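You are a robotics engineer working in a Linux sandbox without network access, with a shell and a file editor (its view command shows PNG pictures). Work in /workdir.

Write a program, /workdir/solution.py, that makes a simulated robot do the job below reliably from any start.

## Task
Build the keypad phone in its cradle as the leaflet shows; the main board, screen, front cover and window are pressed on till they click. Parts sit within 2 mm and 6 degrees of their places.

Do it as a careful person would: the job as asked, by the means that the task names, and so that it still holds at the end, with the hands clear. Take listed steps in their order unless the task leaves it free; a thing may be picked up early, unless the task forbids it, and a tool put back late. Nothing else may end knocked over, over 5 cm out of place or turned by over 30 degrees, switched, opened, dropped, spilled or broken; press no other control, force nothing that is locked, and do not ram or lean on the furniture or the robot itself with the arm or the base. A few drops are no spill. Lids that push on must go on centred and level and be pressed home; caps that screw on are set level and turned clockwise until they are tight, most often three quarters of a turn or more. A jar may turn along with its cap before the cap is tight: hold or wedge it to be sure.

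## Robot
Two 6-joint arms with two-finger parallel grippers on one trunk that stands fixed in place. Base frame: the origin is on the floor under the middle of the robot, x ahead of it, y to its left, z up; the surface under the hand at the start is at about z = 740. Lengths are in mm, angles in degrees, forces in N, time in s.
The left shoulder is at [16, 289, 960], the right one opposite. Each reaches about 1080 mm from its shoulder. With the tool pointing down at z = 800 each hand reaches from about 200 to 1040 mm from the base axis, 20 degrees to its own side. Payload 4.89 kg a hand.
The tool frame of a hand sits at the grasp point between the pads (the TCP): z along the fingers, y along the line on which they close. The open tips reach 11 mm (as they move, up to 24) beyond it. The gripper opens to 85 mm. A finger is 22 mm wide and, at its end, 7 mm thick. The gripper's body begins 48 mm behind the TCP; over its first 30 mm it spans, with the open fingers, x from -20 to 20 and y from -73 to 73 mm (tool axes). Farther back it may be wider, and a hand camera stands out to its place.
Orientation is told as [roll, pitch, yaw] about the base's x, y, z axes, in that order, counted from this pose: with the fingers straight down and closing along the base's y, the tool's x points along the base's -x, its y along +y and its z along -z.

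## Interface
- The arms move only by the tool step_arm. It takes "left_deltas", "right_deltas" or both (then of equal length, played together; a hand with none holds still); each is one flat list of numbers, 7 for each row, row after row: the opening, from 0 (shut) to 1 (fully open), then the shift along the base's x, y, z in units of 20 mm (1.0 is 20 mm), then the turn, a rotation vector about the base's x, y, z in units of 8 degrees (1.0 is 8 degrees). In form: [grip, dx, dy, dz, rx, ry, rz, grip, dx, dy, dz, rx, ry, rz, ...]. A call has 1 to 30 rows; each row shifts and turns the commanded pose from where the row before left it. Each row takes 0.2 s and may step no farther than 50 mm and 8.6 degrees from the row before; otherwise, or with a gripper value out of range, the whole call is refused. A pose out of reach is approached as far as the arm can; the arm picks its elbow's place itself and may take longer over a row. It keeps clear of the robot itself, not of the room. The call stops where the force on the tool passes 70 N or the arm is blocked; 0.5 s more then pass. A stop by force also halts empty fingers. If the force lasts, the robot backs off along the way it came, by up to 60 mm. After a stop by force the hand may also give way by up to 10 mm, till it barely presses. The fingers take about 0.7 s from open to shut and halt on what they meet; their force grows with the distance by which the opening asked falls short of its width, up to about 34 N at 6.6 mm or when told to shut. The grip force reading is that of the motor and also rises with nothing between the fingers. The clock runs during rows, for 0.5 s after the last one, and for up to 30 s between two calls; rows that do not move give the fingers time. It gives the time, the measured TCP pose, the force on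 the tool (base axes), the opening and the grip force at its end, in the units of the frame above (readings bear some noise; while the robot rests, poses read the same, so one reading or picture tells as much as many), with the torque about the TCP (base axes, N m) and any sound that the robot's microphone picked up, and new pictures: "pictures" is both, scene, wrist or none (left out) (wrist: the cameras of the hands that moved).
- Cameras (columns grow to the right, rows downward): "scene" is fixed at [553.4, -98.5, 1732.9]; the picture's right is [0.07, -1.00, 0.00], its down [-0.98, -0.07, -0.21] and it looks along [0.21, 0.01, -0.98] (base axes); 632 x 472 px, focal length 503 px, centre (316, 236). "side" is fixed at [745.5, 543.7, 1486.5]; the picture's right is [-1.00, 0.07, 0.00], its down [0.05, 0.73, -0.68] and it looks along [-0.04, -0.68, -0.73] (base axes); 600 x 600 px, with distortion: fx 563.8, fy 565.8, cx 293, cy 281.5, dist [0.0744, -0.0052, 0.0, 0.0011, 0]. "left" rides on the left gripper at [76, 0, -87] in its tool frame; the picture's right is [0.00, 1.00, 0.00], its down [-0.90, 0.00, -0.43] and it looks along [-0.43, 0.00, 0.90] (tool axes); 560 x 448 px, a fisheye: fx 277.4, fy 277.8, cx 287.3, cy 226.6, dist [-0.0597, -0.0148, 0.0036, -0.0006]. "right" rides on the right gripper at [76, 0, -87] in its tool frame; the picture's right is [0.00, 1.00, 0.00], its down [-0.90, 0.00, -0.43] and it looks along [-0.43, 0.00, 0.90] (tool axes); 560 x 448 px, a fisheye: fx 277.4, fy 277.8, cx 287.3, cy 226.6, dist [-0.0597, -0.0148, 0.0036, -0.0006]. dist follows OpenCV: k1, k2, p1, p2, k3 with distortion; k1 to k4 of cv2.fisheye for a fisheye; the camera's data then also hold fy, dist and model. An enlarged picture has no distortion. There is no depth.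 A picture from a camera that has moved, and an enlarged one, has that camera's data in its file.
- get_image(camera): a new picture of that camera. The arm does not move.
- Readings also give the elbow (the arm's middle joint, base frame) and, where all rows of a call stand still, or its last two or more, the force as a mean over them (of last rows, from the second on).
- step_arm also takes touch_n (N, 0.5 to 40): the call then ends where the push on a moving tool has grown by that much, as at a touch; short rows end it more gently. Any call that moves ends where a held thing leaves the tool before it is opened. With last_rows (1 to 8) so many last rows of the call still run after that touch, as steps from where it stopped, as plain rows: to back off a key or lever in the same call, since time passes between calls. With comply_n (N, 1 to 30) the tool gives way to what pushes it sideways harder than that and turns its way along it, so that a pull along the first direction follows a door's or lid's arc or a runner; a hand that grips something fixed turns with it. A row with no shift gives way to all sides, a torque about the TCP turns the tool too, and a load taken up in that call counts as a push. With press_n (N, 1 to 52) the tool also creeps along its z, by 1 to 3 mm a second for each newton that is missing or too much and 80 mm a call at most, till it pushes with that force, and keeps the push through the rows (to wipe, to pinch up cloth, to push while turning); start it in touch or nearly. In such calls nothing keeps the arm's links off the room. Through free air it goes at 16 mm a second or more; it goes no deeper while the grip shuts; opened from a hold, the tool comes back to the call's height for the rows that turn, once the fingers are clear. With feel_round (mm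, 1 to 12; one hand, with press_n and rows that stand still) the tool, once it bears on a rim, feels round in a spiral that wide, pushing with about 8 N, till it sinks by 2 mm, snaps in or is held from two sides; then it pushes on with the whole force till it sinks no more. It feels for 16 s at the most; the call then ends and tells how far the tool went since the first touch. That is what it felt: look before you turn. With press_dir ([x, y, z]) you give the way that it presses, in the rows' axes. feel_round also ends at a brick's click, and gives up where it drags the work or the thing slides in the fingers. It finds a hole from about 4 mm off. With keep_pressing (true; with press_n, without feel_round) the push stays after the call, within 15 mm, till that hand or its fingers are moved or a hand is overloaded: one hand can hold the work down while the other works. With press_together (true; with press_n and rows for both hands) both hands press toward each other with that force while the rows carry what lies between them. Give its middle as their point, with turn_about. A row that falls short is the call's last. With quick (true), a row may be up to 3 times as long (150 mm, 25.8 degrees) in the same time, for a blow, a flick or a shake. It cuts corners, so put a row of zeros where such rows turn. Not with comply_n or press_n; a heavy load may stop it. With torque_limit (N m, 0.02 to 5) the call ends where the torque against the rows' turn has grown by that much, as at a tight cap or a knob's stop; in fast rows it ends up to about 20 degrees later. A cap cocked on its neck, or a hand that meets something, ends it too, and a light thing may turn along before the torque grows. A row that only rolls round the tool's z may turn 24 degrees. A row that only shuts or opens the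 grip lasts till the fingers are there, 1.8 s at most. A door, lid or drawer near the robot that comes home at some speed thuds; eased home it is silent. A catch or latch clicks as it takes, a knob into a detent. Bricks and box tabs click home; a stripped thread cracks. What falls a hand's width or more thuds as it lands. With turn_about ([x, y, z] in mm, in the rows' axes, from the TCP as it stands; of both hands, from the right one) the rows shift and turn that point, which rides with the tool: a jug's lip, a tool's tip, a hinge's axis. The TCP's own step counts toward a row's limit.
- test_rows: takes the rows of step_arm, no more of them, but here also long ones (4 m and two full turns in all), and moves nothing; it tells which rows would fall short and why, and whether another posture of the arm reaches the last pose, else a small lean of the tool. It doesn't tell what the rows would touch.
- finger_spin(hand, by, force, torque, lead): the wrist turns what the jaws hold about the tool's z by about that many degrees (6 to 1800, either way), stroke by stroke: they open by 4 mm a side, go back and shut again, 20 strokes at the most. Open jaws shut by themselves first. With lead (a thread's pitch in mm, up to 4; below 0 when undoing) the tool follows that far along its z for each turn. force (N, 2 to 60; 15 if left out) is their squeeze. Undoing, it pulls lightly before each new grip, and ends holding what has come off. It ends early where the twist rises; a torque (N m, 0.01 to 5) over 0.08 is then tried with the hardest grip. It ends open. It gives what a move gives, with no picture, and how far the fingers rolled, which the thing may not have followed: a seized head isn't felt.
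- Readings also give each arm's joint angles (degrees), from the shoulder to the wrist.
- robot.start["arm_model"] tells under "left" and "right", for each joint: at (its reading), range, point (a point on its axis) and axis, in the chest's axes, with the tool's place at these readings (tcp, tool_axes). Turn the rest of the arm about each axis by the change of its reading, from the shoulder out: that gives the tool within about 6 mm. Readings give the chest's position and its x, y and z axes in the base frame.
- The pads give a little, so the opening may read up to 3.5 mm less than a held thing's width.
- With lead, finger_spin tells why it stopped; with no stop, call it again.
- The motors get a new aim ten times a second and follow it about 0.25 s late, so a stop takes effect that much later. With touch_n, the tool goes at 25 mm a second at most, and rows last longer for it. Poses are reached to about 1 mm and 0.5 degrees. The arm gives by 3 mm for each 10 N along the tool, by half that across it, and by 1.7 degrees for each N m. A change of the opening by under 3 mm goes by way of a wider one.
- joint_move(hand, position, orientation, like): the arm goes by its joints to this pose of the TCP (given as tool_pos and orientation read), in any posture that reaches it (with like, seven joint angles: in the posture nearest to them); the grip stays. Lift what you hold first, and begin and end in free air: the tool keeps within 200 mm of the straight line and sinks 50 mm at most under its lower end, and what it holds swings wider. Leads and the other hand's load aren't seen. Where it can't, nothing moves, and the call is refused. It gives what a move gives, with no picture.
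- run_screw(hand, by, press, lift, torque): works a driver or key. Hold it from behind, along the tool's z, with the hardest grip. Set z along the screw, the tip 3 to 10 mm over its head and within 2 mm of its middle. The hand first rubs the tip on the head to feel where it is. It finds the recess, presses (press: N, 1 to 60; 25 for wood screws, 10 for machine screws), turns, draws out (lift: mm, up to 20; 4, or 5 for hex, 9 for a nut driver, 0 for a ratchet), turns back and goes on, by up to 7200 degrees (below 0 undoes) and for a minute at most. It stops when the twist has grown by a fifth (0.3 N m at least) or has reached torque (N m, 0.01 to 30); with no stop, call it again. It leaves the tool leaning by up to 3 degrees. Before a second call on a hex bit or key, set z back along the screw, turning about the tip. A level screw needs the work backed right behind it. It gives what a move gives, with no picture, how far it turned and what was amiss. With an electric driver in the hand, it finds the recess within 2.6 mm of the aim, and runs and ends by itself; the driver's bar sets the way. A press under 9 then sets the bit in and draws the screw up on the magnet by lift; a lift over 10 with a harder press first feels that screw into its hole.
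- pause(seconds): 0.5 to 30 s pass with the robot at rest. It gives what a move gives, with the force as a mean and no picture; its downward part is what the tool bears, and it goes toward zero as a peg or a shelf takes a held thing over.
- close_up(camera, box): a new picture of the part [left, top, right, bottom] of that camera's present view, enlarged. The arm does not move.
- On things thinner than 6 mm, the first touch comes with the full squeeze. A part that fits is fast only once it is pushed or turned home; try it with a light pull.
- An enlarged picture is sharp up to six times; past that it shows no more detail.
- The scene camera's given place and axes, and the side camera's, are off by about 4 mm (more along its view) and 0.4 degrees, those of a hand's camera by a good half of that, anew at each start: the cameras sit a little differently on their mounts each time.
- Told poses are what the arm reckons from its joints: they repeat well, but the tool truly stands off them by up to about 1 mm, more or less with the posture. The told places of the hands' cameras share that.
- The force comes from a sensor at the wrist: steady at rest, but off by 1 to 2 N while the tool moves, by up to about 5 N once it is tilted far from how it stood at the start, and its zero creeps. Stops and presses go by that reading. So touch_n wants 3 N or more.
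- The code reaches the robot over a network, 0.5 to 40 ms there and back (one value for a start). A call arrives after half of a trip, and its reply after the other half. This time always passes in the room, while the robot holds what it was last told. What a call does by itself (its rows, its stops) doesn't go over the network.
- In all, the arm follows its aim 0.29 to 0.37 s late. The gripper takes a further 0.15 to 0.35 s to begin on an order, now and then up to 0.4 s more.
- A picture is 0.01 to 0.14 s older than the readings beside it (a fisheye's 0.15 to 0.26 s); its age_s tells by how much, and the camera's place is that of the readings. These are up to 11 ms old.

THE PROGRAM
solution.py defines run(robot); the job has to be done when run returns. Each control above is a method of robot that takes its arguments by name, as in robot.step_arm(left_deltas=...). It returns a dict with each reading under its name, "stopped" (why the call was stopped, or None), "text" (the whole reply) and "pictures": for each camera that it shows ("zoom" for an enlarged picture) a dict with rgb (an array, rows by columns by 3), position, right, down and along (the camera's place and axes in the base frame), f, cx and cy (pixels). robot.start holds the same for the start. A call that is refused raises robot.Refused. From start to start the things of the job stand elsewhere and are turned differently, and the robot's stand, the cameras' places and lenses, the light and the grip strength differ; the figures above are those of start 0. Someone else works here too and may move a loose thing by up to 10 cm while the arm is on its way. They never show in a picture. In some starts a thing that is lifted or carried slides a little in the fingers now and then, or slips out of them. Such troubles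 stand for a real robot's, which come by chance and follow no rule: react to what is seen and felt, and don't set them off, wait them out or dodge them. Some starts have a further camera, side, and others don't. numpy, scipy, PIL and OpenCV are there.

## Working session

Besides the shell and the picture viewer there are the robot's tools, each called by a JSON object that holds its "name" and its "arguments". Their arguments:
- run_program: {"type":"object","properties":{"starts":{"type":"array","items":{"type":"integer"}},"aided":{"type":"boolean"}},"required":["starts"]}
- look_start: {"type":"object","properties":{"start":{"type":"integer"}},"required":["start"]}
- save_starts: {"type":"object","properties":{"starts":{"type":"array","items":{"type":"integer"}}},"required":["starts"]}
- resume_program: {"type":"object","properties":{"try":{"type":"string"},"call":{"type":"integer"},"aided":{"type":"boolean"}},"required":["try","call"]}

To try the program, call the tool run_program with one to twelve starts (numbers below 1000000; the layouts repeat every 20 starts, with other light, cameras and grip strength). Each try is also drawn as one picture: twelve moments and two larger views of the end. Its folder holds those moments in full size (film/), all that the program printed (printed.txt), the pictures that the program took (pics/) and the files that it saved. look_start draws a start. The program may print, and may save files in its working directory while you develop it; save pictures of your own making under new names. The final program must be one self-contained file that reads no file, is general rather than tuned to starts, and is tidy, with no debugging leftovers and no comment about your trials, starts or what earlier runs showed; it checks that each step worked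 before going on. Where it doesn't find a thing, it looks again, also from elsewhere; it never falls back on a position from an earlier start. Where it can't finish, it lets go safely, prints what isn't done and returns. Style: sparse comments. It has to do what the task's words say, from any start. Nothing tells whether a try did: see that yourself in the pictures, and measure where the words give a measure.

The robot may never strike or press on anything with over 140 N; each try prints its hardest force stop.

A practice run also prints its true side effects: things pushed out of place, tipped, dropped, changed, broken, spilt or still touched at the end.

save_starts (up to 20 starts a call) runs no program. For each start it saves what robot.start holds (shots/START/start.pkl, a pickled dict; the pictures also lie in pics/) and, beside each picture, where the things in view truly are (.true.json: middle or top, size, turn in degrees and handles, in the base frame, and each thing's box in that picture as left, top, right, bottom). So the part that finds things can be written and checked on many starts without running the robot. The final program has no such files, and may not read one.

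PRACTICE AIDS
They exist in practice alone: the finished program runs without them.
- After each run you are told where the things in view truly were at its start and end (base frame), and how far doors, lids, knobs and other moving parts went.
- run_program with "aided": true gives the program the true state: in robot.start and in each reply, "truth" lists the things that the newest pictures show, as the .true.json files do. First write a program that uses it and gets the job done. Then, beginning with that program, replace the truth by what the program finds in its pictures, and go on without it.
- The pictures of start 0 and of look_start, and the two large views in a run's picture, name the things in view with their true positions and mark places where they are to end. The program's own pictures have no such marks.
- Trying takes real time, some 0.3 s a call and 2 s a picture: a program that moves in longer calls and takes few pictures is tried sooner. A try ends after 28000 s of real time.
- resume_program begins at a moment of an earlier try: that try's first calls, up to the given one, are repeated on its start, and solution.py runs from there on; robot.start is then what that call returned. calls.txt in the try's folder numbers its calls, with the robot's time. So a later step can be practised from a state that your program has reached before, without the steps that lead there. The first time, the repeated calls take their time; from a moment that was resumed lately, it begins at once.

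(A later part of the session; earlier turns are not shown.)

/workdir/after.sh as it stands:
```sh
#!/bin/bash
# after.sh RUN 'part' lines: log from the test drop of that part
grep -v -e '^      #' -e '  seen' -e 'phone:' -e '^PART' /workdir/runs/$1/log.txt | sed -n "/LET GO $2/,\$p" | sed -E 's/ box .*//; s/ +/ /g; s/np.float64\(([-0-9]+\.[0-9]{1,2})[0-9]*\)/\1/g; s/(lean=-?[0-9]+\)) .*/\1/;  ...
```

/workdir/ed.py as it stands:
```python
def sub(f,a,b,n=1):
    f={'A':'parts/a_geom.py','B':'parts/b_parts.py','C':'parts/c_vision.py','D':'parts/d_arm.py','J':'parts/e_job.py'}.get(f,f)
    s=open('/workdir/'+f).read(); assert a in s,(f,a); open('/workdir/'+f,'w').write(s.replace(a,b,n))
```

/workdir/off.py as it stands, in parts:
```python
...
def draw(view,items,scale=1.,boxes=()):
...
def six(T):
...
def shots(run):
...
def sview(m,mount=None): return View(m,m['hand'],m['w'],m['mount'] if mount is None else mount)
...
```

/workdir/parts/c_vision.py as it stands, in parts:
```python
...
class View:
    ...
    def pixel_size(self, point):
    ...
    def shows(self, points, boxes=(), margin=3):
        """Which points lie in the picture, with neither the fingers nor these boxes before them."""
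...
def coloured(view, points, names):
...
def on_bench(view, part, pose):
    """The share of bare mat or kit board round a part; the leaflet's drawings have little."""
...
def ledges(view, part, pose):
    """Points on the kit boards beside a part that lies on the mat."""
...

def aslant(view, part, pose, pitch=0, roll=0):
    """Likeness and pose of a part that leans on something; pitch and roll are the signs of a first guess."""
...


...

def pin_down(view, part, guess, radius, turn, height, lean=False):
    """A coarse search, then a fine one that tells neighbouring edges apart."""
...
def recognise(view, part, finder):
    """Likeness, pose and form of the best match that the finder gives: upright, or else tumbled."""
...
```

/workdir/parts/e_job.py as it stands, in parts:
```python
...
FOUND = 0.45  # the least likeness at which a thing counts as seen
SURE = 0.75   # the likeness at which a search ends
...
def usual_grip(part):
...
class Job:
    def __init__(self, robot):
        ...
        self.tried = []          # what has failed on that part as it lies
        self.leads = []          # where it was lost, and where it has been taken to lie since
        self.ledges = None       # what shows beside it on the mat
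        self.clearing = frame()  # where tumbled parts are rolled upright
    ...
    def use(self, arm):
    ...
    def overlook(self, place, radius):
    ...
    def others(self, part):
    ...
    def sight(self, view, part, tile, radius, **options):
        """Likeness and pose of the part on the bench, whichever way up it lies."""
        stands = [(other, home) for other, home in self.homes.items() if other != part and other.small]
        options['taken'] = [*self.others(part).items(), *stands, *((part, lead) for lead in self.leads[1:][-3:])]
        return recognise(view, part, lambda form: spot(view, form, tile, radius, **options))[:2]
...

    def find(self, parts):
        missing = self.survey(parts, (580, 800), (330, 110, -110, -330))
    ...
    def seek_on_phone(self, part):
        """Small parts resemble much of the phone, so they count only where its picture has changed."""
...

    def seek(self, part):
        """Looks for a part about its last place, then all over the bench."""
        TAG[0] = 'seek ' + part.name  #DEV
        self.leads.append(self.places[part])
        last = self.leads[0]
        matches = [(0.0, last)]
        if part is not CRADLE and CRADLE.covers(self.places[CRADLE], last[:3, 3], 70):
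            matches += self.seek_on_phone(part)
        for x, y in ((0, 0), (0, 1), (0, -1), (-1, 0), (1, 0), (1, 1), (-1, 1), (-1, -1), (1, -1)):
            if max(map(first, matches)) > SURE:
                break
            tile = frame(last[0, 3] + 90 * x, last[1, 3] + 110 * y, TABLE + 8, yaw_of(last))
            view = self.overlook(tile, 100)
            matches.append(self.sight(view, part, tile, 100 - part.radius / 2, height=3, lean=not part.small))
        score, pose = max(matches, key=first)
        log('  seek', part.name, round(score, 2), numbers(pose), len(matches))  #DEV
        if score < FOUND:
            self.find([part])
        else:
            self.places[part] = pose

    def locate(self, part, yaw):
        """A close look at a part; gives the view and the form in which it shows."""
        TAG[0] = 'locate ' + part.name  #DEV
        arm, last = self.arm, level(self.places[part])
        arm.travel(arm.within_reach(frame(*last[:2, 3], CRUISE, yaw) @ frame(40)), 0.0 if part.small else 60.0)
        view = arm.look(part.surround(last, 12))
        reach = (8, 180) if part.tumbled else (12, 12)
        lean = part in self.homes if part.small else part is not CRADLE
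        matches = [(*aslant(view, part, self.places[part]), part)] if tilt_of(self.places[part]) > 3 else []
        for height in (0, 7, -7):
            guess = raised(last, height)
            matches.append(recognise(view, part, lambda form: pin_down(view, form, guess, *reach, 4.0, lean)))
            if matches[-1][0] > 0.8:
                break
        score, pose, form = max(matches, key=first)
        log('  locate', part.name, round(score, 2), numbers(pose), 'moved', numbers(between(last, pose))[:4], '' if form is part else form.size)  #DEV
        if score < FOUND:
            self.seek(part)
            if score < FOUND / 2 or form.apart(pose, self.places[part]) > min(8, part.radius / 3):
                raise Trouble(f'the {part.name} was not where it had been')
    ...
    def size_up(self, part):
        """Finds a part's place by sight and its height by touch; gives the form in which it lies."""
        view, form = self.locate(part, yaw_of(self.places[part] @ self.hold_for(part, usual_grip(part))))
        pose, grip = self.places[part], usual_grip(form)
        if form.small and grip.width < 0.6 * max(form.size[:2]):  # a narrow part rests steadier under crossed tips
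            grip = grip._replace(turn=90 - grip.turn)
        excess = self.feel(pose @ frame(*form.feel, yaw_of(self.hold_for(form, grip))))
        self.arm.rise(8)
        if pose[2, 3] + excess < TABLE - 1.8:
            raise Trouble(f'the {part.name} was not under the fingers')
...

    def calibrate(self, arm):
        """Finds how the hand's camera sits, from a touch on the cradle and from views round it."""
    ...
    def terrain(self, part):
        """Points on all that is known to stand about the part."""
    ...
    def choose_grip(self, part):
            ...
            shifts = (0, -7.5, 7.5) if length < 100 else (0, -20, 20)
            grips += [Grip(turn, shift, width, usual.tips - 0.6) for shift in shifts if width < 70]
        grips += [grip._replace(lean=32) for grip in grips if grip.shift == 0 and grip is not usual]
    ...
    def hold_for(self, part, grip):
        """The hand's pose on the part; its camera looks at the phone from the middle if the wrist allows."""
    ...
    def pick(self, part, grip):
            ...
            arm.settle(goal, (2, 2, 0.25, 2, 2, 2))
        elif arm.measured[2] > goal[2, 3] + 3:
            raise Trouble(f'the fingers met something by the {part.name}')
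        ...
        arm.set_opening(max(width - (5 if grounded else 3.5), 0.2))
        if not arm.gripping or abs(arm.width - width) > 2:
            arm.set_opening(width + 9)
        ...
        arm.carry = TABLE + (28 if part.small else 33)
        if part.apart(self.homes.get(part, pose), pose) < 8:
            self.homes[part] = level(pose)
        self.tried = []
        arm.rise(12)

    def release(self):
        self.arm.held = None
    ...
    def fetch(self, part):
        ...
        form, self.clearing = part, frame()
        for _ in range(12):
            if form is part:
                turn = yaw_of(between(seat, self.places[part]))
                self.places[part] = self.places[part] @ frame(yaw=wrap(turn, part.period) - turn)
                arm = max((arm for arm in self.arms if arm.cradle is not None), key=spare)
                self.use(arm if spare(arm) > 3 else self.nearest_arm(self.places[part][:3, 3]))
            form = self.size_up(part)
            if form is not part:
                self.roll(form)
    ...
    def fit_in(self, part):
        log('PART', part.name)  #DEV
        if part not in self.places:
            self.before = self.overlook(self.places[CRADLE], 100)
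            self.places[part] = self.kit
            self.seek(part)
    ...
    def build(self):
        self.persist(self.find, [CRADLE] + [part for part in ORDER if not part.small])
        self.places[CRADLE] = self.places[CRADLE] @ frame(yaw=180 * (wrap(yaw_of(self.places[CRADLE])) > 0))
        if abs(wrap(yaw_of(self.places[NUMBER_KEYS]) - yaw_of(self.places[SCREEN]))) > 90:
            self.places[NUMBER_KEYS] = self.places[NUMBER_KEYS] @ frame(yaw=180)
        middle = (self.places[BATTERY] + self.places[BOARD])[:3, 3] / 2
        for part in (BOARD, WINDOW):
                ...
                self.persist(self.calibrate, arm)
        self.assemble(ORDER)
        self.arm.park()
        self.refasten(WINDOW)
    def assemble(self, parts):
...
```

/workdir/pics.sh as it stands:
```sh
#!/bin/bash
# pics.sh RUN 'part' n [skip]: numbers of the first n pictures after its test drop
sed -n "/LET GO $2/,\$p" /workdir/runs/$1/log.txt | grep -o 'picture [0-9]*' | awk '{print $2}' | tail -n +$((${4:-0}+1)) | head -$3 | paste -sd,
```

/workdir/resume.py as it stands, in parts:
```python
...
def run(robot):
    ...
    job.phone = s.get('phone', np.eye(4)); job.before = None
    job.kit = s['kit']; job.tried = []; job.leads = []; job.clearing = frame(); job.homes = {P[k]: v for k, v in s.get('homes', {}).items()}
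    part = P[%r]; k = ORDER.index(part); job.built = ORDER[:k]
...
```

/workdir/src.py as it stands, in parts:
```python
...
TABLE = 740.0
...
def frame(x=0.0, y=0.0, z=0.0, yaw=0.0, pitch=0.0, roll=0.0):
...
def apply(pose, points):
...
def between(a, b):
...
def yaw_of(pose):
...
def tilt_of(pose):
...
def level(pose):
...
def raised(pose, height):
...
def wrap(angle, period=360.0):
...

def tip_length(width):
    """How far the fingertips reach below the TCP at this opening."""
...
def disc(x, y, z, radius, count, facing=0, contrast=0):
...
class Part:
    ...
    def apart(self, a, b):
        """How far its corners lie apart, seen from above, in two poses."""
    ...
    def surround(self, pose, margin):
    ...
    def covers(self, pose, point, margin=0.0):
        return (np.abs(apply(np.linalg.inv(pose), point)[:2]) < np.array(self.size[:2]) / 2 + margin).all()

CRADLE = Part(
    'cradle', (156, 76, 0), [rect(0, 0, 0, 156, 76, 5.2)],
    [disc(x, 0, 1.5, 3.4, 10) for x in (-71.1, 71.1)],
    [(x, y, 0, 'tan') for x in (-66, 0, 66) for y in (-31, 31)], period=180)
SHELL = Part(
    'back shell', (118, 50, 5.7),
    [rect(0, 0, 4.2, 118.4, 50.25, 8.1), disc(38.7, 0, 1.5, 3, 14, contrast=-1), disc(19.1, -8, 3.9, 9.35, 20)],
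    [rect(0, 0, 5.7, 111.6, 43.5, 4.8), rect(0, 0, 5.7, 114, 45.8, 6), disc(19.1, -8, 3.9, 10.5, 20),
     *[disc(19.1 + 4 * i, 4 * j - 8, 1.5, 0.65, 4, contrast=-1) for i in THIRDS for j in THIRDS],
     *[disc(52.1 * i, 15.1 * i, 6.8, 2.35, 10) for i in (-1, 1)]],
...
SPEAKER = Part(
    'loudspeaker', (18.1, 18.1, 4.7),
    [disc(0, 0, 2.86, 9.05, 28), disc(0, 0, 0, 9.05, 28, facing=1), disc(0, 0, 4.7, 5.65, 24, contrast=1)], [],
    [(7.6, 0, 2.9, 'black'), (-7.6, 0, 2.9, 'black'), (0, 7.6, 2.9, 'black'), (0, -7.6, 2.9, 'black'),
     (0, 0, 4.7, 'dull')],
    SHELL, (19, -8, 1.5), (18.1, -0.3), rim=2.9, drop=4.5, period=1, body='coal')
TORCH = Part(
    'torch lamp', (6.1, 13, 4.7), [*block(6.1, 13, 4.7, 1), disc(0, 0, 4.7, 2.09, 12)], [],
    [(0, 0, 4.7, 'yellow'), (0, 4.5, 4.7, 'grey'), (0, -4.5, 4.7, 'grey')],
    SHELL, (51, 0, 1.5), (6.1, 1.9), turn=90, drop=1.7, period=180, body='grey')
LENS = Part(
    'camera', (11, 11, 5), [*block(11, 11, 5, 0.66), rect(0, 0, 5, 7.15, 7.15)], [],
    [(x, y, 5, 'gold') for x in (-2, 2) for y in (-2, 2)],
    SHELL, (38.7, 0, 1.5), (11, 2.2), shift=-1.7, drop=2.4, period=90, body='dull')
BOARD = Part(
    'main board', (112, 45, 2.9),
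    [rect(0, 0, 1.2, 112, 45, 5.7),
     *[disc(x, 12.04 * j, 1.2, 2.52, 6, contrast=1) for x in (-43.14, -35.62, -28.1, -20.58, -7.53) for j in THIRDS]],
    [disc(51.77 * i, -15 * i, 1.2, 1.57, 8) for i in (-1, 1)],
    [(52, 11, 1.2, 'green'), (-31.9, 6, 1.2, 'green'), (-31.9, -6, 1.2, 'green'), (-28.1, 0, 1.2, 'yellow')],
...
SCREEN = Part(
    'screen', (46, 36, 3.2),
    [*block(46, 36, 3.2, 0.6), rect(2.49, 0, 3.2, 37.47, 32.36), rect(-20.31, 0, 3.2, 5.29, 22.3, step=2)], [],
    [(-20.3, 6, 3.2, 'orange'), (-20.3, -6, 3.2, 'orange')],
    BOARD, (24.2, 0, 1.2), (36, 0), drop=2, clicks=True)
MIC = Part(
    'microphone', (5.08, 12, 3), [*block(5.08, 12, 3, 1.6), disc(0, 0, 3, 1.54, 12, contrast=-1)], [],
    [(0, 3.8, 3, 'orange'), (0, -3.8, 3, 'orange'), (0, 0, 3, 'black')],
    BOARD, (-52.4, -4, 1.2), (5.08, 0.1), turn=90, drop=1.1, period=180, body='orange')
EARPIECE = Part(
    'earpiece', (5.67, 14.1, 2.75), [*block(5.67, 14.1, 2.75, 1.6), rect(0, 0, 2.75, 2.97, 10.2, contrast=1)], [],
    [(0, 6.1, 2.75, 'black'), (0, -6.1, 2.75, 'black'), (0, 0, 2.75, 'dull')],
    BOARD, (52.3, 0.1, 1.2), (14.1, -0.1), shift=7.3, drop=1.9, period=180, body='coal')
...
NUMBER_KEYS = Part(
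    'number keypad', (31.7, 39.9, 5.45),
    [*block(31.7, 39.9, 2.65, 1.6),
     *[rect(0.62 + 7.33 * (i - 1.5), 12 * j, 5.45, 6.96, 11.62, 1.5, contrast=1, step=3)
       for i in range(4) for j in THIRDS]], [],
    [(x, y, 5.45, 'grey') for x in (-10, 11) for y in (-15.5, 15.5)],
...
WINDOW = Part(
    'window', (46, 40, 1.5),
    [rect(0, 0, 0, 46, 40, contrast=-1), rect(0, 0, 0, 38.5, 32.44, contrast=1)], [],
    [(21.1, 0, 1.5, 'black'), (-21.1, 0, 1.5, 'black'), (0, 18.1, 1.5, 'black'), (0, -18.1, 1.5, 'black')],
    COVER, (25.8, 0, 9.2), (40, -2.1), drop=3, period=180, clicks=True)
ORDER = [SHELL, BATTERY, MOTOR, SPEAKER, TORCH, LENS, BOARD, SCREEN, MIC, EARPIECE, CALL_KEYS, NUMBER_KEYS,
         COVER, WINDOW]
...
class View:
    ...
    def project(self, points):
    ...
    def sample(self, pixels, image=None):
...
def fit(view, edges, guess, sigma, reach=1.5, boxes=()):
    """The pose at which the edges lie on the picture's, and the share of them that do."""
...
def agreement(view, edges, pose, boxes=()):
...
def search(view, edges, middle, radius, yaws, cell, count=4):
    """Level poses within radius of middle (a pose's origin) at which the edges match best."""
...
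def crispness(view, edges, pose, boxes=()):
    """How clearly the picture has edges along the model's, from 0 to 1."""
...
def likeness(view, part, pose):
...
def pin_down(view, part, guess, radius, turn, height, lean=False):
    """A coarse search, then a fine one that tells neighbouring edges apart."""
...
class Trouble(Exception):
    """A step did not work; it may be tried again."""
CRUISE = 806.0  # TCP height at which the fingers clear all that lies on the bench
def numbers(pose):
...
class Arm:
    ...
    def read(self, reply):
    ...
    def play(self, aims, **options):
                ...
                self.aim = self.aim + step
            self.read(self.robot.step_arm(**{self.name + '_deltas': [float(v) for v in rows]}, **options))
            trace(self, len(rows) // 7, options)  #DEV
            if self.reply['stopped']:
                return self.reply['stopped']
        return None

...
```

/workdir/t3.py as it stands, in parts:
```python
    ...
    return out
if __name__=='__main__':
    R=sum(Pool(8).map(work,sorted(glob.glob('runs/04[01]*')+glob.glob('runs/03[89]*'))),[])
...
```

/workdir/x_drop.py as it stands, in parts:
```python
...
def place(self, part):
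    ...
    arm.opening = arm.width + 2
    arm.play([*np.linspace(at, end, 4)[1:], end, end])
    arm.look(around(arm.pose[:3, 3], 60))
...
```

View /workdir/v/a.png

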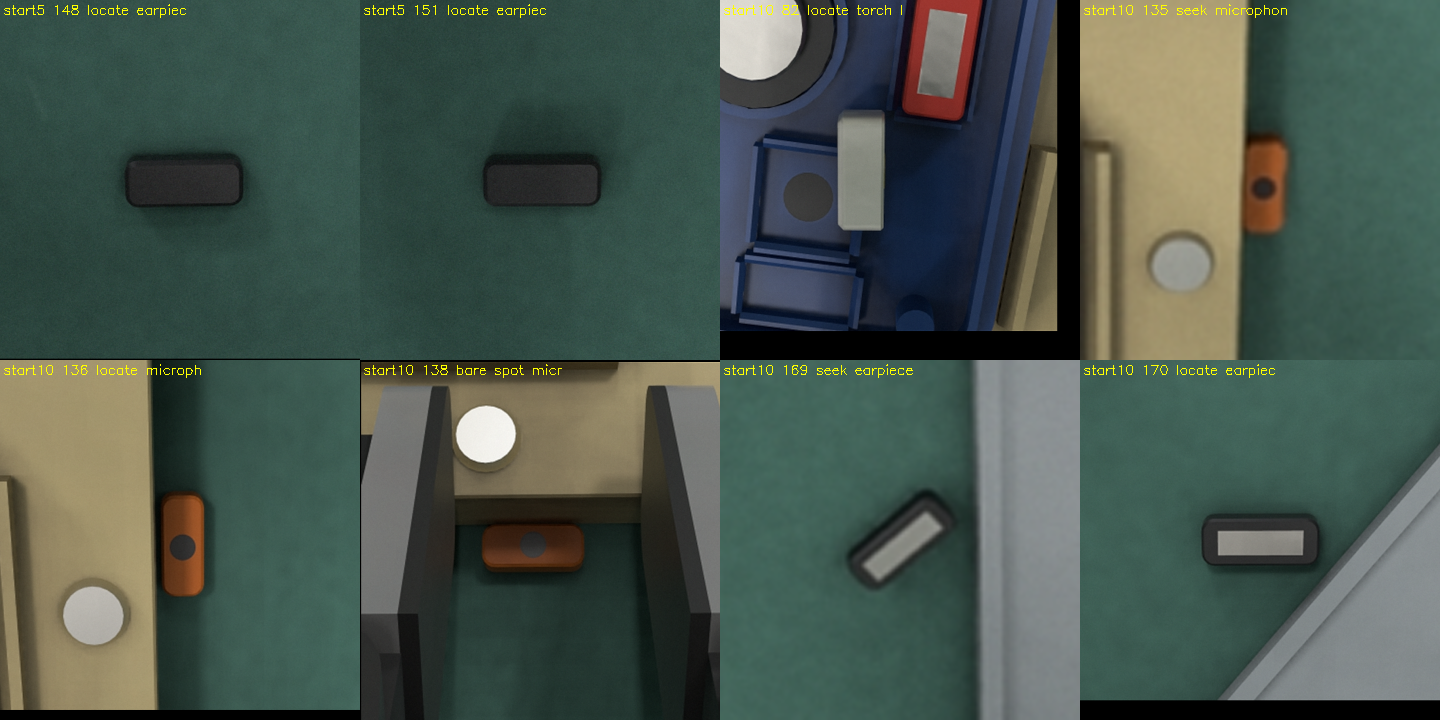

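```bash
cd /workdir; ./after.sh 042_start5 'number keypad' 5; ./after.sh 042_start5 window 22 | grep -v -e felt -e grip; ./after.sh 042_start2 torch 14| grep -v -e grip; ./after.sh 042_start10 'number keypad' 6; python3 crop.py 45 042_start5:$(./pics.sh 042_start5 'number keypad' 2):688:-116:756 042_start5:$(./pics.sh 042_start5 window 2) 042_start2:$(./pics.sh 042_start2 torch 4 1)
```

```text
 LET GO number keypad 84 mm before the seat of 242
TROUBLE test drop <197>
 changes [([690.0, -40.0, 761.6])] <198>.. <206>
 seek number keypad 0.2 [ 864.4 -146.0 748.0 94.7 0 -0. ] 11 <207>.. <229>
TROUBLE the number keypad is not to be seen <230>
 LET GO window 98 mm before the seat of 251
TROUBLE test drop <522>
 changes [([690.0, -40.0, 766.5])] <523>.. <531>
 seek window 0.7 [ 685.2 -165.2 743.9 -89.4 0.6 -1.3] 11 <532>
 locate window 0.4 [ 687.7 -166.2 738.9 -89.8 -2.5 0.0]  <533>
 changes [([690.0, -40.0, 766.5])] <534>.. <542>
 seek window 0.4 [ 761.6 -260.2 744.0 -0.2 24.2 1.6] 11 <543>.. <550>
TROUBLE the window was not where it had been <551>
 locate window 0.1 [850.4 98.6 741.2 -4.9 0 0. ]  <552>
 changes [([690.0, -40.0, 766.5])] <553>.. <561>
 seek window 0.4 [ 761.0 -260.2 746.0 -1.9 24.5 -0.4] 11 <562>.. <584>
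TROUBLE the window was not where it had been <585>
 locate window 0.0 [912.6 94.0 752.4 -1.0 0 -0. ]  <586>
 changes [([690.0, -40.0, 766.5])] <587>.. <595>
 seek window 0.2 [ 857.7 -275.6 752.1 -96.4 0 -0. ] 11 <596>.. <618>
TROUBLE the window is not to be seen <619>
 locate window 0.0 [908.3 74.0 739.6 -13.5 0 0. ]  <620>
 changes [([690.0, -40.0, 766.5])] <621>.. <629>
 seek window 0.7 [ 689.4 -165.3 738.3 -89.8 0 0. ] 11
TROUBLE the window was not where it had been <630>
 locate window 0.4 [ 687.4 -166.6 738.7 -89.6 0 -0. ] 
 LET GO torch lamp 47 mm before the seat of 330
TROUBLE test drop <78>
 changes [([639.1, -48.1, 753.9])] <79>.. <87>
 seek torch lamp 0.6 [636.5 -46.7 756.1 -94.4 0 0. ] 11 <88>
 locate torch lamp 0.7 [639.2 -46.7 748.9 -92.8 0 0. ] (4.7, 13, 6.1)
 again 0.7 (6.1, 13, 4.7)
 felt 0 6.2 pose [636.4 -49.3 757.5 -86.8 -30.0 -12.4] 0.88 <89>
 open fingers 0.5 [ -13.7 0 -28.9 -179.6 -32.1 -0.2] 
TROUBLE the fingers missed the torch lamp <91>
 locate torch lamp 0.7 [637.0 -47.2 757.8 -94.5 0 0. ] (4.7, 13, 6.1)
 felt 0 -2.4 pose [637.6 -47.2 755.4 -94.9 0 0. ] 0.85 <92>
 open fingers 0.7 [ 0.6 -0.1 -27.3 -90.4 0 0.3 ] grounded
 LET GO number keypad 134 mm before the seat of 172
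TROUBLE test drop <206>
 changes [([689.5, 109.9, 761.0])] <207>
 seek number keypad 0.8 [682.2 0.9 745.5 86.1 0 0. ] 3 <208>
 locate number keypad 0.8 [682.3 1.7 746.1 86.4 0 0. ] 
 felt 0 -0.4 pose [682.3 1.5 745.6 86.3 0 0. ] 0.82
```

View /workdir/v/a.png

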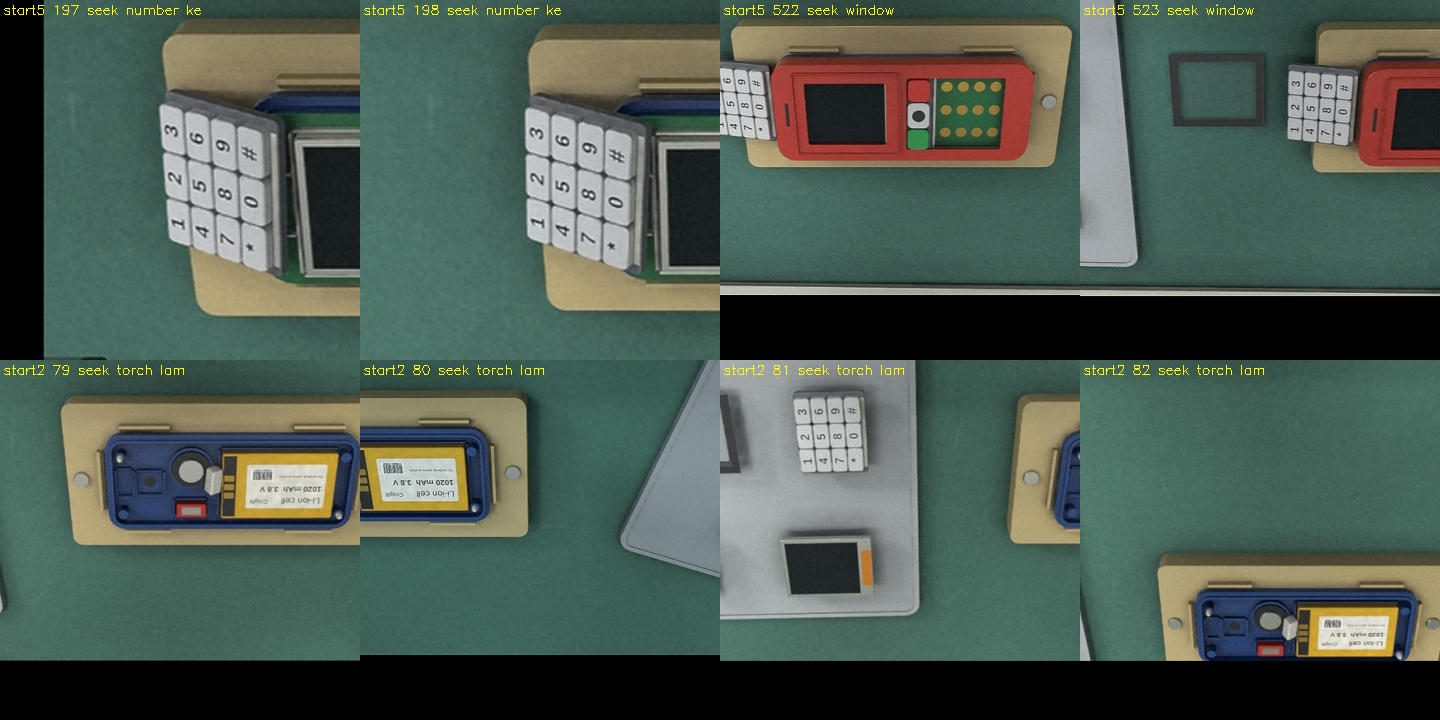

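```bash
cd /workdir; python3 - <<'E'
import re,glob
for f in sorted(glob.glob('runs/042*/log.txt')):
    L=open(f).read().split('\n')
    for i,l in enumerate(L):
        if l.startswith('TROUBLE the fingers missed') and not re.search('torch|micro|earp',l):
            g=[x for x in L[:i] if x.startswith('  grip')][-1]; fe=[x for x in L[:i] if x.startswith('  felt')][-1]; o=[x for x in L[:i] if x.startswith('  open')][-1]
            c=[x for x in L[:i] if x.startswith('      #')][-2]
            print(f[9:-8],l[31:],re.sub(r' +',' ',re.search(r'\[.*\]',fe)[0]),re.sub(r'np.float64|[a-z]+=|(?<=\.\d)\d+','',g.split(') [')[0][11:]),'G'*('ground' in o),re.search(r'F \[.*g=\S+',re.sub(' +',' ',c))[0])
E
cat > t2.py <<'E'
from off import *
import re,glob
S=shots('042_start5'); v=sview(S[532]); g=frame(687.7,-166.2,740,-89.8)
p,sh=fit(v,WINDOW.edges,g,WINDOW.flat); print(sh,likeness(v,WINDOW,p),crispness(v,WINDOW.outline,p))
E0=WINDOW.edges.copy(); E0[:,6]=0; q,sh=fit(v,E0,g,WINDOW.flat); print(sh,crispness(v,E0,q))
print(v.sample(v.project(apply(q,[(21,0,1),(26,0,0),(15,0,1),(0,18,1),(0,23,0),(-21,0,1),(-26,0,0)]))[None]))
cv2.imwrite('v/a.png',draw(v,[(E0,q)]))
for d in sorted(glob.glob('runs/04[12]*')):
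    L=open(d+'/log.txt').read(); S=None
    for m in list(re.finditer(r'\[picture (\d+) locate number keypad[^\n]*\n  locate [a-z ]+ ([\d.]+) \[([^\]]*)\]',L))[:3]:
        S=S or shots(d[5:]); v=sview(S[int(m[1])]); p=frame(*np.array(m[3].split(),float)); o=[]
        for t in (0,180):
            s,q=pin_down(v,NUMBER_KEYS,p@frame(yaw=t),4,4,2.); o.append(f'{s:.2f} {agreement(v,NUMBER_KEYS.edges,q):.2f}')
        print(d[5:],m[3].split()[3],o)
E
python3 t2.py
```

```text
start10 battery [689.53 134.96 758.83 -82.98 5.68 4. ] (0, 0, 34, 1.8, 0  F [-2. -0.6 4.6] o=30.5 w=31.6 g=2.1
start10 main board [677.29 143.91 760.22 -88.62 0. -0. ] (0, 0, 45, (-2.0), 0  F [-3.2 0.6 9.2] o=41.5 w=41.9 g=0.6
start10 main board [676.67 144.1 760.02 -87.99 0. 0. ] (0, 20, 45, (-1.7), 0  F [-0.7 -0.1 5. ] o=41.5 w=42.5 g=1.6
start12 back shell [810.04 58.84 755.01 -99.89 0. 0. ] (0, 0, 50, 1.3, 0  F [ 0.9 -0.5 2.6] o=46.5 w=47.3 g=1.6
start12 back shell [809.18 58.82 755.01 -99.87 0. 0. ] (0, -20, 50, 0.7, 0  F [-0.4 0. 3.7] o=46.5 w=46.3 g=3.5
start12 back shell [808.61 58.77 754.91 -99.9 0. 0. ] (0, 20, 50, 0.7, 0  F [ 0.7 -0.4 2.8] o=46.5 w=47.6 g=1.1
start12 main board [736.61 103.5 746.44 -92.55 -0.64 17.89] (0, 0, 45, (0.4), 32 G F [ 1.4 -0.3 1.8] o=40.0 w=42.1 g=4.1
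start12 main board [736.45 104.28 746.39 -92.55 -0.56 18.04] (0, 0, 45, (0.3), 32 G F [ 1. -0.2 1.2] o=40.0 w=42.9 g=5.6
start12 main board [736.94 104.23 746.49 -92.39 -0.56 18.1 ] (0, 0, 45, (0.5), 0  F [-2.1 -0.1 8.7] o=41.5 w=42.1 g=0.9
start12 main board [737.02 104.42 746.8 -91.81 -0.24 18.21] (0, 0, 45, (0.0), 32 G F [ 0.8 -0.3 0.8] o=40.0 w=42.9 g=5.2
start12 main board [737.8 104.39 746.67 -91.5 -0.49 18.44] (0, 0, 45, (0.2), 32 G F [1.2 0. 1.2] o=40.0 w=40.0 g=4.3
start12 main board [738.08 104.77 746.26 -90.55 -0.52 18.37] (0, 0, 45, (0.8), 0  F [-3.5 3.1 8.5] o=41.5 w=42.4 g=1.3
start12 main board [737.95 104.43 746.64 -90.5 -0.47 18.28] (0, 20, 45, (0.3), 0 G F [1.1 1.1 0.8] o=40.0 w=40.3 g=0.0
start12 main board [737.92 104.55 746.54 -90.43 -0.49 18.29] (0, -20, 45, (0.4), 0 G F [-0.6 1.4 4.1] o=40.0 w=39.3 g=2.1
start2 back shell [631. -41.2 754.01 -86.6 0. -0. ] (0, 0, 50, 1.3, 0  F [-0.9 0.6 2.8] o=46.5 w=48.0 g=1.7
start2 back shell [631.7 -41.29 754.11 -86.29 0. -0. ] (0, -20, 50, 0.7, 0  F [0.1 0.1 0.1] o=46.5 w=47.1 g=0.0
0.5512820512820513 0.38876361926202563 0.27415576347937953
0.8717948717948718 0.46465179247733873
[[[41.93 43.   43.2 ]
  [47.01 73.74 66.58]
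  [54.1  73.17 68.5 ]
  [44.54 44.53 43.45]
  [48.27 75.1  67.19]
  [39.53 39.49 39.17]
  [33.44 51.91 46.23]]]
041_start39 -116.93 ['0.99 1.00', '0.90 0.92']
041_start40 -101.49 ['0.98 1.00', '0.90 0.92']
041_start43 -106.43 ['0.98 1.00', '0.89 0.91']
041_start45 -91.41 ['0.96 0.97', '0.88 0.90']
041_start46 -84.73 ['0.97 0.99', '0.85 0.83']
041_start47 -108.34 ['0.97 0.99', '0.88 0.90']
041_start48 -86.45 ['0.99 1.00', '0.86 0.85']
041_start49 -91.47 ['0.98 1.00', '0.90 0.93']
041_start49 -90.13 ['0.82 0.80', '0.83 0.85']
042_start10 -94.52 ['0.97 0.97', '0.91 0.92']
042_start10 86.4 ['0.81 0.83', '0.91 0.87']
042_start10 -90.19 ['0.83 0.81', '0.94 0.92']
042_start2 -88.24 ['0.96 0.99', '0.86 0.88']
042_start2 -85.7 ['0.93 0.93', '0.86 0.88']
042_start5 -91.28 ['0.97 1.00', '0.88 0.91']
042_start5 -89.76 ['0.04 0.20', '0.15 0.21']
042_start5 -89.87 ['0.17 0.25', '0.19 0.27']
```

View /workdir/v/a.png

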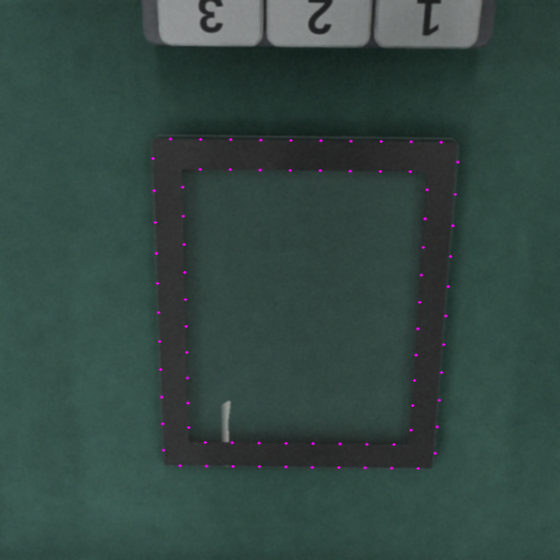

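```bash
cd /workdir; cp -r parts parts_042; cat > e1.py <<'E'
from ed import sub
import re
def cut(f,a,b,new):
    p='parts/'+f; s=open(p).read(); i=s.index(a); j=s.index(b,i); open(p,'w').write(s[:i]+new+s[j:])
sub('A','''def tip_length''','''def heading(pose, yaw, period):
    """Of the turns of a pose by whole periods, the one nearest to this yaw."""
    turn = yaw_of(pose) - yaw
    return pose @ frame(yaw=wrap(turn, period) - turn)


def tip_length''')
cut('c_vision.py','def aslant(view','def pin_down','''def aslant(view, part, guess):
    """Likeness and pose of a part that leans on something; a level match is preferred."""
    sigma = (3, 3, 0.4 if part.small else 5, part.turning, 8, 8)
    pose = fit(view, part.edges, guess, sigma, min(3, part.radius / 6))[0]
    return likeness(view, part, pose) - 0.1, pose


def spot(view, part, guess, radius, turn=180.0, height=None, taken=None, lean=False):
    """Likeness and pose of the best match within radius and turn of the guess.

    With taken, other things and their places, it must lie on the bench apart from those. With lean it may lie aslant.
    """
    cell = max(1.1 * view.pixel_size(guess[:3, 3]), min(part.radius / 35, radius / 8), radius / 150)
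    turn = min(turn, part.period / 2)
    yaws = yaw_of(guess) + np.linspace(-turn, turn, 2 * int(np.radians(turn) * part.radius / cell / 1.2) + 1)
    sigma = (3, 3, height or part.radius / 40, part.turning, 0.01, 0.01)

    def candidates(tilt):
        outline = np.c_[apply(tilt, part.outline[:, :3]), part.outline[:, 3:]]
        poses = search(view, outline, guess[:3, 3], radius, yaws, cell, 2 if taken is None else 6)
        return [pose @ tilt @ frame(yaw=half) for pose in poses for half in (0, 180) if half < 2 * turn
                if not any(other.covers(place, pose[:3, 3]) for other, place in taken or ())]

    poses = [fit(view, part.outline, pose, sigma, 2 * cell)[0] for pose in candidates(np.eye(4))]
    matches = [(likeness(view, part, pose), pose) for pose in poses]
    pitch, roll = np.minimum(20, 750 / np.array(part.size[:2]))
    for tilt in ((0, 0), (pitch, 0), (-pitch, 0), (0, roll), (0, -roll)):
        if lean and max(map(first, matches), default=0) < (0.72 if any(tilt) else 0.8):
            starts = candidates(frame(0, 0, 0, 0, *tilt)) if any(tilt) else poses
            matches += [aslant(view, part, pose) for pose in starts]
    if taken is not None:
        matches = [(score * min(1.0, on_bench(view, part, pose) + 0.35), pose) for score, pose in matches]
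    return max([(0.0, guess)] + matches, key=first)


''')
sub('C','if half < 2 * turn\n','if turn > half / 2\n')
sub('D','''            self.read(self.robot.step_arm(**{self.name + '_deltas': [float(v) for v in rows]}, **options))
''','''            try:
                self.read(self.robot.step_arm(**{self.name + '_deltas': [float(v) for v in rows]}, **options))
            except self.robot.Refused as refusal:
                raise Trouble(str(refusal)) from refusal
''')
sub('J','''        self.leads = []          # where it was lost, and where it has been taken to lie since
''','''        self.lost = None         # where it was last known to be, while it is sought
        self.decoys = []         # where something else has passed for it
''')
sub('J','*((part, lead) for lead in self.leads[1:][-3:])]','*((part, place) for place in self.decoys[-3:])]')
sub('J','''    def find(self, parts):''','''    def survey_kit(self):
        view, tile = self.overlook(self.kit, 100), frame(*self.kit[:2, 3], TABLE + 11.5)
        for part in [part for part in ORDER if part.small]:
            score, pose = self.sight(view, part, tile, 95, height=0.5)
            log('  kit', part.name, round(score, 2), numbers(pose)[:4])  #DEV
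            if score > 0.65:
                self.places[part] = heading(pose, yaw_of(self.kit), part.period)

    def find(self, parts):''')
cut('e_job.py','''    def seek(self, part):''','''    def calibrate(self''','''    def seek(self, part):
        """Looks for a part about its last place, then all over the bench."""
        TAG[0] = 'seek ' + part.name  #DEV
        last = self.lost = self.places[part] if self.lost is None else self.lost
        matches = [(0.0, last)]
        if part in self.homes and CRADLE.covers(self.places[CRADLE], last[:3, 3], 70):
            matches += self.seek_on_phone(part)
        for x, y in ((0, 0), (0, 1), (0, -1), (-1, 0), (1, 0), (1, 1), (-1, 1), (-1, -1), (1, -1)):
            if max(map(first, matches)) > SURE:
                break
            tile = frame(last[0, 3] + 90 * x, last[1, 3] + 110 * y, TABLE + 8, yaw_of(last))
            view = self.overlook(tile, 100)
            matches.append(self.sight(view, part, tile, 100 - part.radius / 2, height=3, lean=not (part.small or x or y)))
        score, pose = max(matches, key=first)
        log('  seek', part.name, round(score, 2), numbers(pose), len(matches))  #DEV
        if score < FOUND:
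            self.find([part])
        else:
            self.places[part] = heading(pose, yaw_of(last), 180) if part in (NUMBER_KEYS, CRADLE) else pose

    def on_phone(self, place):
        return SHELL.covers(self.places[CRADLE], place[:3, 3], 2)

    def grounds(self, view, part, place):
        """The heights at which a small part may lie at this place."""
        top, point = self.places[CRADLE][2, 3], place[:3, 3]
        if self.on_phone(place):
            return top + part.place[2, 3] + np.array([1, 4.5])
        if CRADLE.covers(self.places[CRADLE], point):
            return top, top + 3
        if any(other.covers(pose, point) for other, pose in self.others(part).items()):
            return top - 5, top + 2
        if coloured(view, part.surround(place, 2.5), ['green']).mean() > 0.4:
            return top - 11,
        if part not in self.homes:
            return top,
        return (top, top - 7) if any(other.covers(home, point) for other, home in self.homes.items()) else (top - 7,)

    def match_small(self, view, part):
        """Its size in the picture tells too little about its height, so that goes by what it lies on."""
        pose = self.places[part]
        for _ in range(2):
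            lean, guesses = self.on_phone(pose), [frame(*pose[:2, 3], z) for z in self.grounds(view, part, pose)]
            score, pose, form = max((recognise(view, part, lambda form: pin_down(view, form, guess, 8, 180, 0.4, lean))
                                     for guess in guesses), key=first)
        return score, pose, form

    def match_large(self, view, part):
        last = self.places[part]
        matches = [aslant(view, part, last)] if tilt_of(last) > 3 else []
        for height in (0, 7, -7):
            if max(map(first, matches), default=0) < 0.8:
                matches.append(pin_down(view, part, raised(level(last), height), 12, 12, 4.0, part is not CRADLE))
        score, pose = max(matches, key=first)
        if part is NUMBER_KEYS and tilt_of(pose) < 3:  # its two ends differ only from close by
            turned = pin_down(view, part, pose @ frame(yaw=180), 4, 4, 4.0)
            score, pose = turned if turned[0] > score + 0.04 else (score, pose)
        return score, pose, part

    def locate(self, part, yaw):
        """A close look at a part; gives the view and the form in which it shows."""
        TAG[0] = 'locate ' + part.name  #DEV
        arm, last = self.arm, level(self.places[part])
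        arm.travel(arm.within_reach(frame(*last[:2, 3], CRUISE, yaw) @ frame(40)), 0.0 if part.small else 60.0)
        view = arm.look(part.surround(last, 16 if part.small else 12))
        score, pose, form = (self.match_small if part.small else self.match_large)(view, part)
        log('  locate', part.name, round(score, 2), numbers(pose), 'moved', numbers(between(last, pose))[:4], '' if form is part else form.size)  #DEV
        if score < FOUND:
            self.decoys += [last] * int(score < FOUND / 2 and self.lost is not None)
            self.seek(part)
            if score < FOUND / 2 or form.apart(pose, self.places[part]) > min(8, part.radius / 3):
                raise Trouble(f'the {part.name} was not where it had been')
            self.use(arm)
        self.places[part] = heading(pose, yaw_of(last), form.period)
        self.lost, self.decoys = None, []
        self.ledges = ledges(view, form, pose)
        return view, form

    def feel(self, tips):
        """How much higher than this pose the shut fingers touch."""
        goal, start = tips @ frame(z=tip_length(0)), max(tips[2, 3] + 11, TABLE + 26)
        self.arm.travel(raised(goal, start - tips[2, 3]), 0.0)
        if not self.arm.lower(start - TABLE + 2):
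            raise Trouble('the fingers felt nothing')
        return self.arm.measured[2] - goal[2, 3]

    def size_up(self, view, part):
        """Finds a part's height by touch, and with that its exact place."""
        pose, grip = self.places[part], usual_grip(part)
        if part.small and grip.width < 0.6 * max(part.size[:2]):  # a narrow part rests steadier under crossed tips
            grip = grip._replace(turn=90 - grip.turn)
        excess = self.feel(pose @ frame(*part.feel, yaw_of(self.hold_for(part, grip))))
        self.arm.rise(8)
        if pose[2, 3] + excess < TABLE - 1.8:
            raise Trouble(f'the {part.name} was not under the fingers')
        ray = pose[:3, 3] - view.eye
        self.places[part], share = fit(view, part.edges, frame(*ray * excess / ray[2]) @ pose, part.flat)
        log('  felt', round(excess, 2), 'pose', numbers(self.places[part]), round(share, 2))  #DEV

''')
sub('J','''    def release(self):''','''    def way_out(self, part):
        """A step that takes a fallen part away from what it leans on or lies close to, where one is needed."""
        place, drags = self.places[part], self.tried.count('drag')
        if drags > 3 or (self.on_phone(place) if part.small else len(self.tried) == drags):
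            return None
        points = np.concatenate([self.terrain(part), self.ledges])
        points = points[points[:, 2] > part.surround(place, 0)[:, 2].min() - part.size[2] / 2 + 2]

        def crowding(step):
            return part.covers(level(place), points - step, 13).sum()

        steps = disc(0, 0, 0, 20 if part.small else 45, 24)[:, :3]
        step = min(steps, key=lambda step: crowding(step) + crowding(step / 2))
        log('  crowding', crowding(0), crowding(step), step)  #DEV
        return step if crowding(step) < 0.6 * crowding(0) - 2 else None

    def drag(self, part, step):
        """Slides a part under the fingertips; a small one under their rear edge."""
        arm, yaw = self.arm, np.degrees(np.arctan2(step[1], step[0]))
        self.tried = ['drag'] * (self.tried.count('drag') + 1)
        spot = apply(self.places[part], part.feel) + 8.5 * part.small * step / np.linalg.norm(step)
        self.feel(frame(*spot, wrap(yaw, 180)))
        end = arm.aim + [*step, 0, 0, 0]
        arm.play([*np.linspace(arm.aim, end, 20), end], press_n=3)
        arm.back_off()
        self.places[part] = frame(*step) @ self.places[part]

    def release(self):''')
sub('B','''        return (np.abs(apply(np.linalg.inv(pose), point)[:2]) < np.array(self.size[:2]) / 2 + margin).all()''','''        return (np.abs(apply(np.linalg.inv(pose), point)[..., :2]) < np.array(self.size[:2]) / 2 + margin).all(-1)''')
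sub('J','''                turn = yaw_of(between(seat, self.places[part]))
                self.places[part] = self.places[part] @ frame(yaw=wrap(turn, part.period) - turn)
''','''                self.places[part] = heading(self.places[part], yaw_of(seat), part.period)
''')
sub('J','''            form = self.size_up(part)
''','''            view, form = self.locate(part, yaw_of(self.places[part] @ self.hold_for(part, usual_grip(part))))
            step = self.way_out(form)
            if step is not None:
                self.drag(form, step)
                continue
            self.size_up(view, form)
''')
sub('J','for _ in range(12):\n            if form','for _ in range(16):\n            if form')
sub('J','''        if part not in self.places:
            self.before = self.overlook(self.places[CRADLE], 100)
''','''        if part.small and part not in self.homes:
            self.before = self.overlook(self.places[CRADLE], 100)
        if part not in self.places:
''')
sub('J','''        self.places[CRADLE] = self.places[CRADLE] @ frame(yaw=180 * (wrap(yaw_of(self.places[CRADLE])) > 0))
        if abs(wrap(yaw_of(self.places[NUMBER_KEYS]) - yaw_of(self.places[SCREEN]))) > 90:
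            self.places[NUMBER_KEYS] = self.places[NUMBER_KEYS] @ frame(yaw=180)
''','''        self.places[CRADLE] = heading(self.places[CRADLE], -90, 180)
        self.places[NUMBER_KEYS] = heading(self.places[NUMBER_KEYS], yaw_of(self.places[SCREEN]), 180)
''')
sub('J','''        self.assemble(ORDER)
''','''        self.survey_kit()
        self.assemble(ORDER)
''')
sub('J','usual.tips - 0.6) for shift','usual.tips - 2.5) for shift')
sub('J','''        elif arm.measured[2] > goal[2, 3] + 3:''','''        elif arm.measured[2] - goal[2, 3] + grip.tips > part.rim:''')
sub('J','''        if not arm.gripping or abs(arm.width - width) > 2:''','''        if not arm.gripping or not -(3.5 if grip.lean else 2) < arm.width - width < 2:''')
sub('J','''        if part.apart(self.homes.get(part, pose), pose) < 8:
            self.homes[part] = level(pose)
''','''        if part.apart(self.homes.get(part, pose), pose) < 8:
            self.homes[part] = level(pose)
''')
E
python3 e1.py; python3 build.py src; sed -i "s/job.leads = \[\];/job.lost = None; job.decoys = [];/" resume.py; sed -i 's/self.leads = \[\]/self.lost, self.decoys = None, []/; s/np.linspace(at, end, 4)\[1:\]/np.linspace(at, end, max(4, int(np.abs(end - at)[3:].sum() \/ 8) + 2))[1:]/' x_drop.py
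cat > t1.py <<'E'
from off import *
def job_of(run,name):
    s=pickle.load(open(f'runs/{run}/states.pkl','rb'))[name]; P={p.name:p for p in ORDER+[CRADLE]}
    j=Job.__new__(Job); j.places={P[k]:v for k,v in s['places'].items()}; j.homes={P[k]:v for k,v in s['homes'].items()}
    j.built=ORDER[:ORDER.index(P[name])]; j.phone=s['phone']; j.tried=[]; j.decoys=[]; j.kit=s['kit']; return j
src.log=lambda *a: print(*a)
def loc(run,i,part,last,tried=()):
    j=job_of(run,part.name); j.homes[part]=j.places.get(part,frame()); j.places[part]=last; j.tried=list(tried)
    v=sview(shots(run)[i]); t=time.time()
    s,p,f=(j.match_small if part.small else j.match_large)(v,part)
    print(run,i,part.name,round(s,2),six(p),'' if f is part else f.size,round(time.time()-t,1),'s')
    j.places[part]=p; j.ledges=ledges(v,f,p); j.way_out(f)
if __name__=='__main__':
    loc('039_start41',24,SHELL,frame(698.9,-78.9,749.7,-65.5),'x')
    loc('039_start2',24,SHELL,frame(594.1,-46.9,749.5,-76.6),'x')
    loc('039_start2',24,SHELL,frame(594.1,-46.9,749.5,-76.6,-4.2,15.5),'x')
    loc('042_start12',134,BOARD,frame(736.6,103.6,745.6,-92.2,.6,17.9),'x')
    loc('039_start41',85,TORCH,frame(741,-126.8,753.8,-90))
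    loc('039_start2',122,LENS,frame(652.1,-77.6,747,172.7))
    loc('040_start7',3,SPEAKER,frame(689,25,743,-90))
    loc('042_start5',148,EARPIECE,frame(647.7,91,743.7,-155))
    loc('042_start5',151,EARPIECE,frame(540,-140,740,-97))
    loc('042_start10',82,TORCH,frame(698.9,75.1,750.6,-172))
    loc('042_start10',136,MIC,frame(682.7,189.6,744.9,-90))
    loc('042_start10',170,EARPIECE,frame(689.7,236.6,747.2,-135))
    loc('042_start2',88,TORCH,frame(636.5,-46.7,756.1,-94))
    loc('042_start10',208,NUMBER_KEYS,frame(682.2,.9,745.5,86.1))
    v=sview(shots('042_start5')[197]); t=time.time(); s,p=spot(v,NUMBER_KEYS,frame(690,-40,761.6,-90),85,height=4,lean=True); print(s,six(p),time.time()-t)
    v=sview(shots('042_start5')[198]); t=time.time(); s,p=spot(v,NUMBER_KEYS,frame(690,-116,748,-90),87,height=3,lean=True,taken=[]); print(s,six(p),time.time()-t)
E
python3 t1.py
```

```text
039_start41 24 back shell 0.79 [698.39 -79.06 750.76 -65.97  -6.56  12.98]  2.3 s
  crowding 1292 94 [-45.   0.   0.]
039_start2 24 back shell 0.78 [593.63 -46.83 749.83 -76.61  -3.97  15.8 ]  2.8 s
  crowding 1287 697 [-31.82  31.82   0.  ]
039_start2 24 back shell 0.78 [593.63 -46.83 749.83 -76.61  -3.97  15.8 ]  3.1 s
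  crowding 1287 697 [-31.82  31.82   0.  ]
042_start12 134 main board 0.8 [736.59 103.42 746.69 -92.58  -0.65  17.8 ]  1.6 s
  crowding 964 0 [-43.47  11.65   0.  ]
039_start41 85 torch lamp 0.88 [ 737.69 -126.81  757.12  -89.98   -3.48  -12.95]  0.7 s
039_start2 122 camera 0.86 [653.13 -75.52 754.15  -7.68   0.    -0.  ] (11, 11, 5) 5.1 s
040_start7 3 loudspeaker 0.77 [689.32  25.5  741.44  -1.     0.     0.  ] (18.1, 18.1, 4.7) 0.3 s
  crowding 64 0 [-10.   -17.32   0.  ]
042_start5 148 earpiece 0.83 [649.69  91.3  741.07  25.28   0.     0.  ] (5.67, 14.1, 2.75) 1.0 s
  crowding 22 0 [20.  0.  0.]
042_start5 151 earpiece 0.65 [ 540.23 -139.86  741.09   81.8     0.     -0.  ] (5.67, 14.1, 2.75) 0.6 s
  crowding 22 0 [10.   17.32  0.  ]
042_start10 82 torch lamp 0.73 [695.03  76.54 757.51   6.96  -0.     0.  ] (4.7, 13, 6.1) 7.9 s
042_start10 136 microphone 0.97 [684.85 190.23 740.57  89.85  -0.    -0.  ]  0.4 s
  crowding 147 0 [ 0. 20.  0.]
042_start10 170 earpiece 0.93 [692.89 238.07 740.6   44.35   0.    -0.  ]  0.3 s
  crowding 89 1 [-10.   -17.32   0.  ]
042_start2 88 torch lamp 0.71 [637.05 -50.08 757.91  86.68  32.83   0.  ] (4.7, 13, 6.1) 8.0 s
042_start10 208 number keypad 0.91 [682.4    2.92 746.07 -93.62  -0.    -0.  ]  0.1 s
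0.7281426320130493 [ 685.49 -103.18  760.51  -93.5    26.31   -0.12] 1.4861416816711426
0.6125644192995384 [ 686.79 -104.92  757.02   86.77  -26.15   -0.76] 2.416585922241211
```

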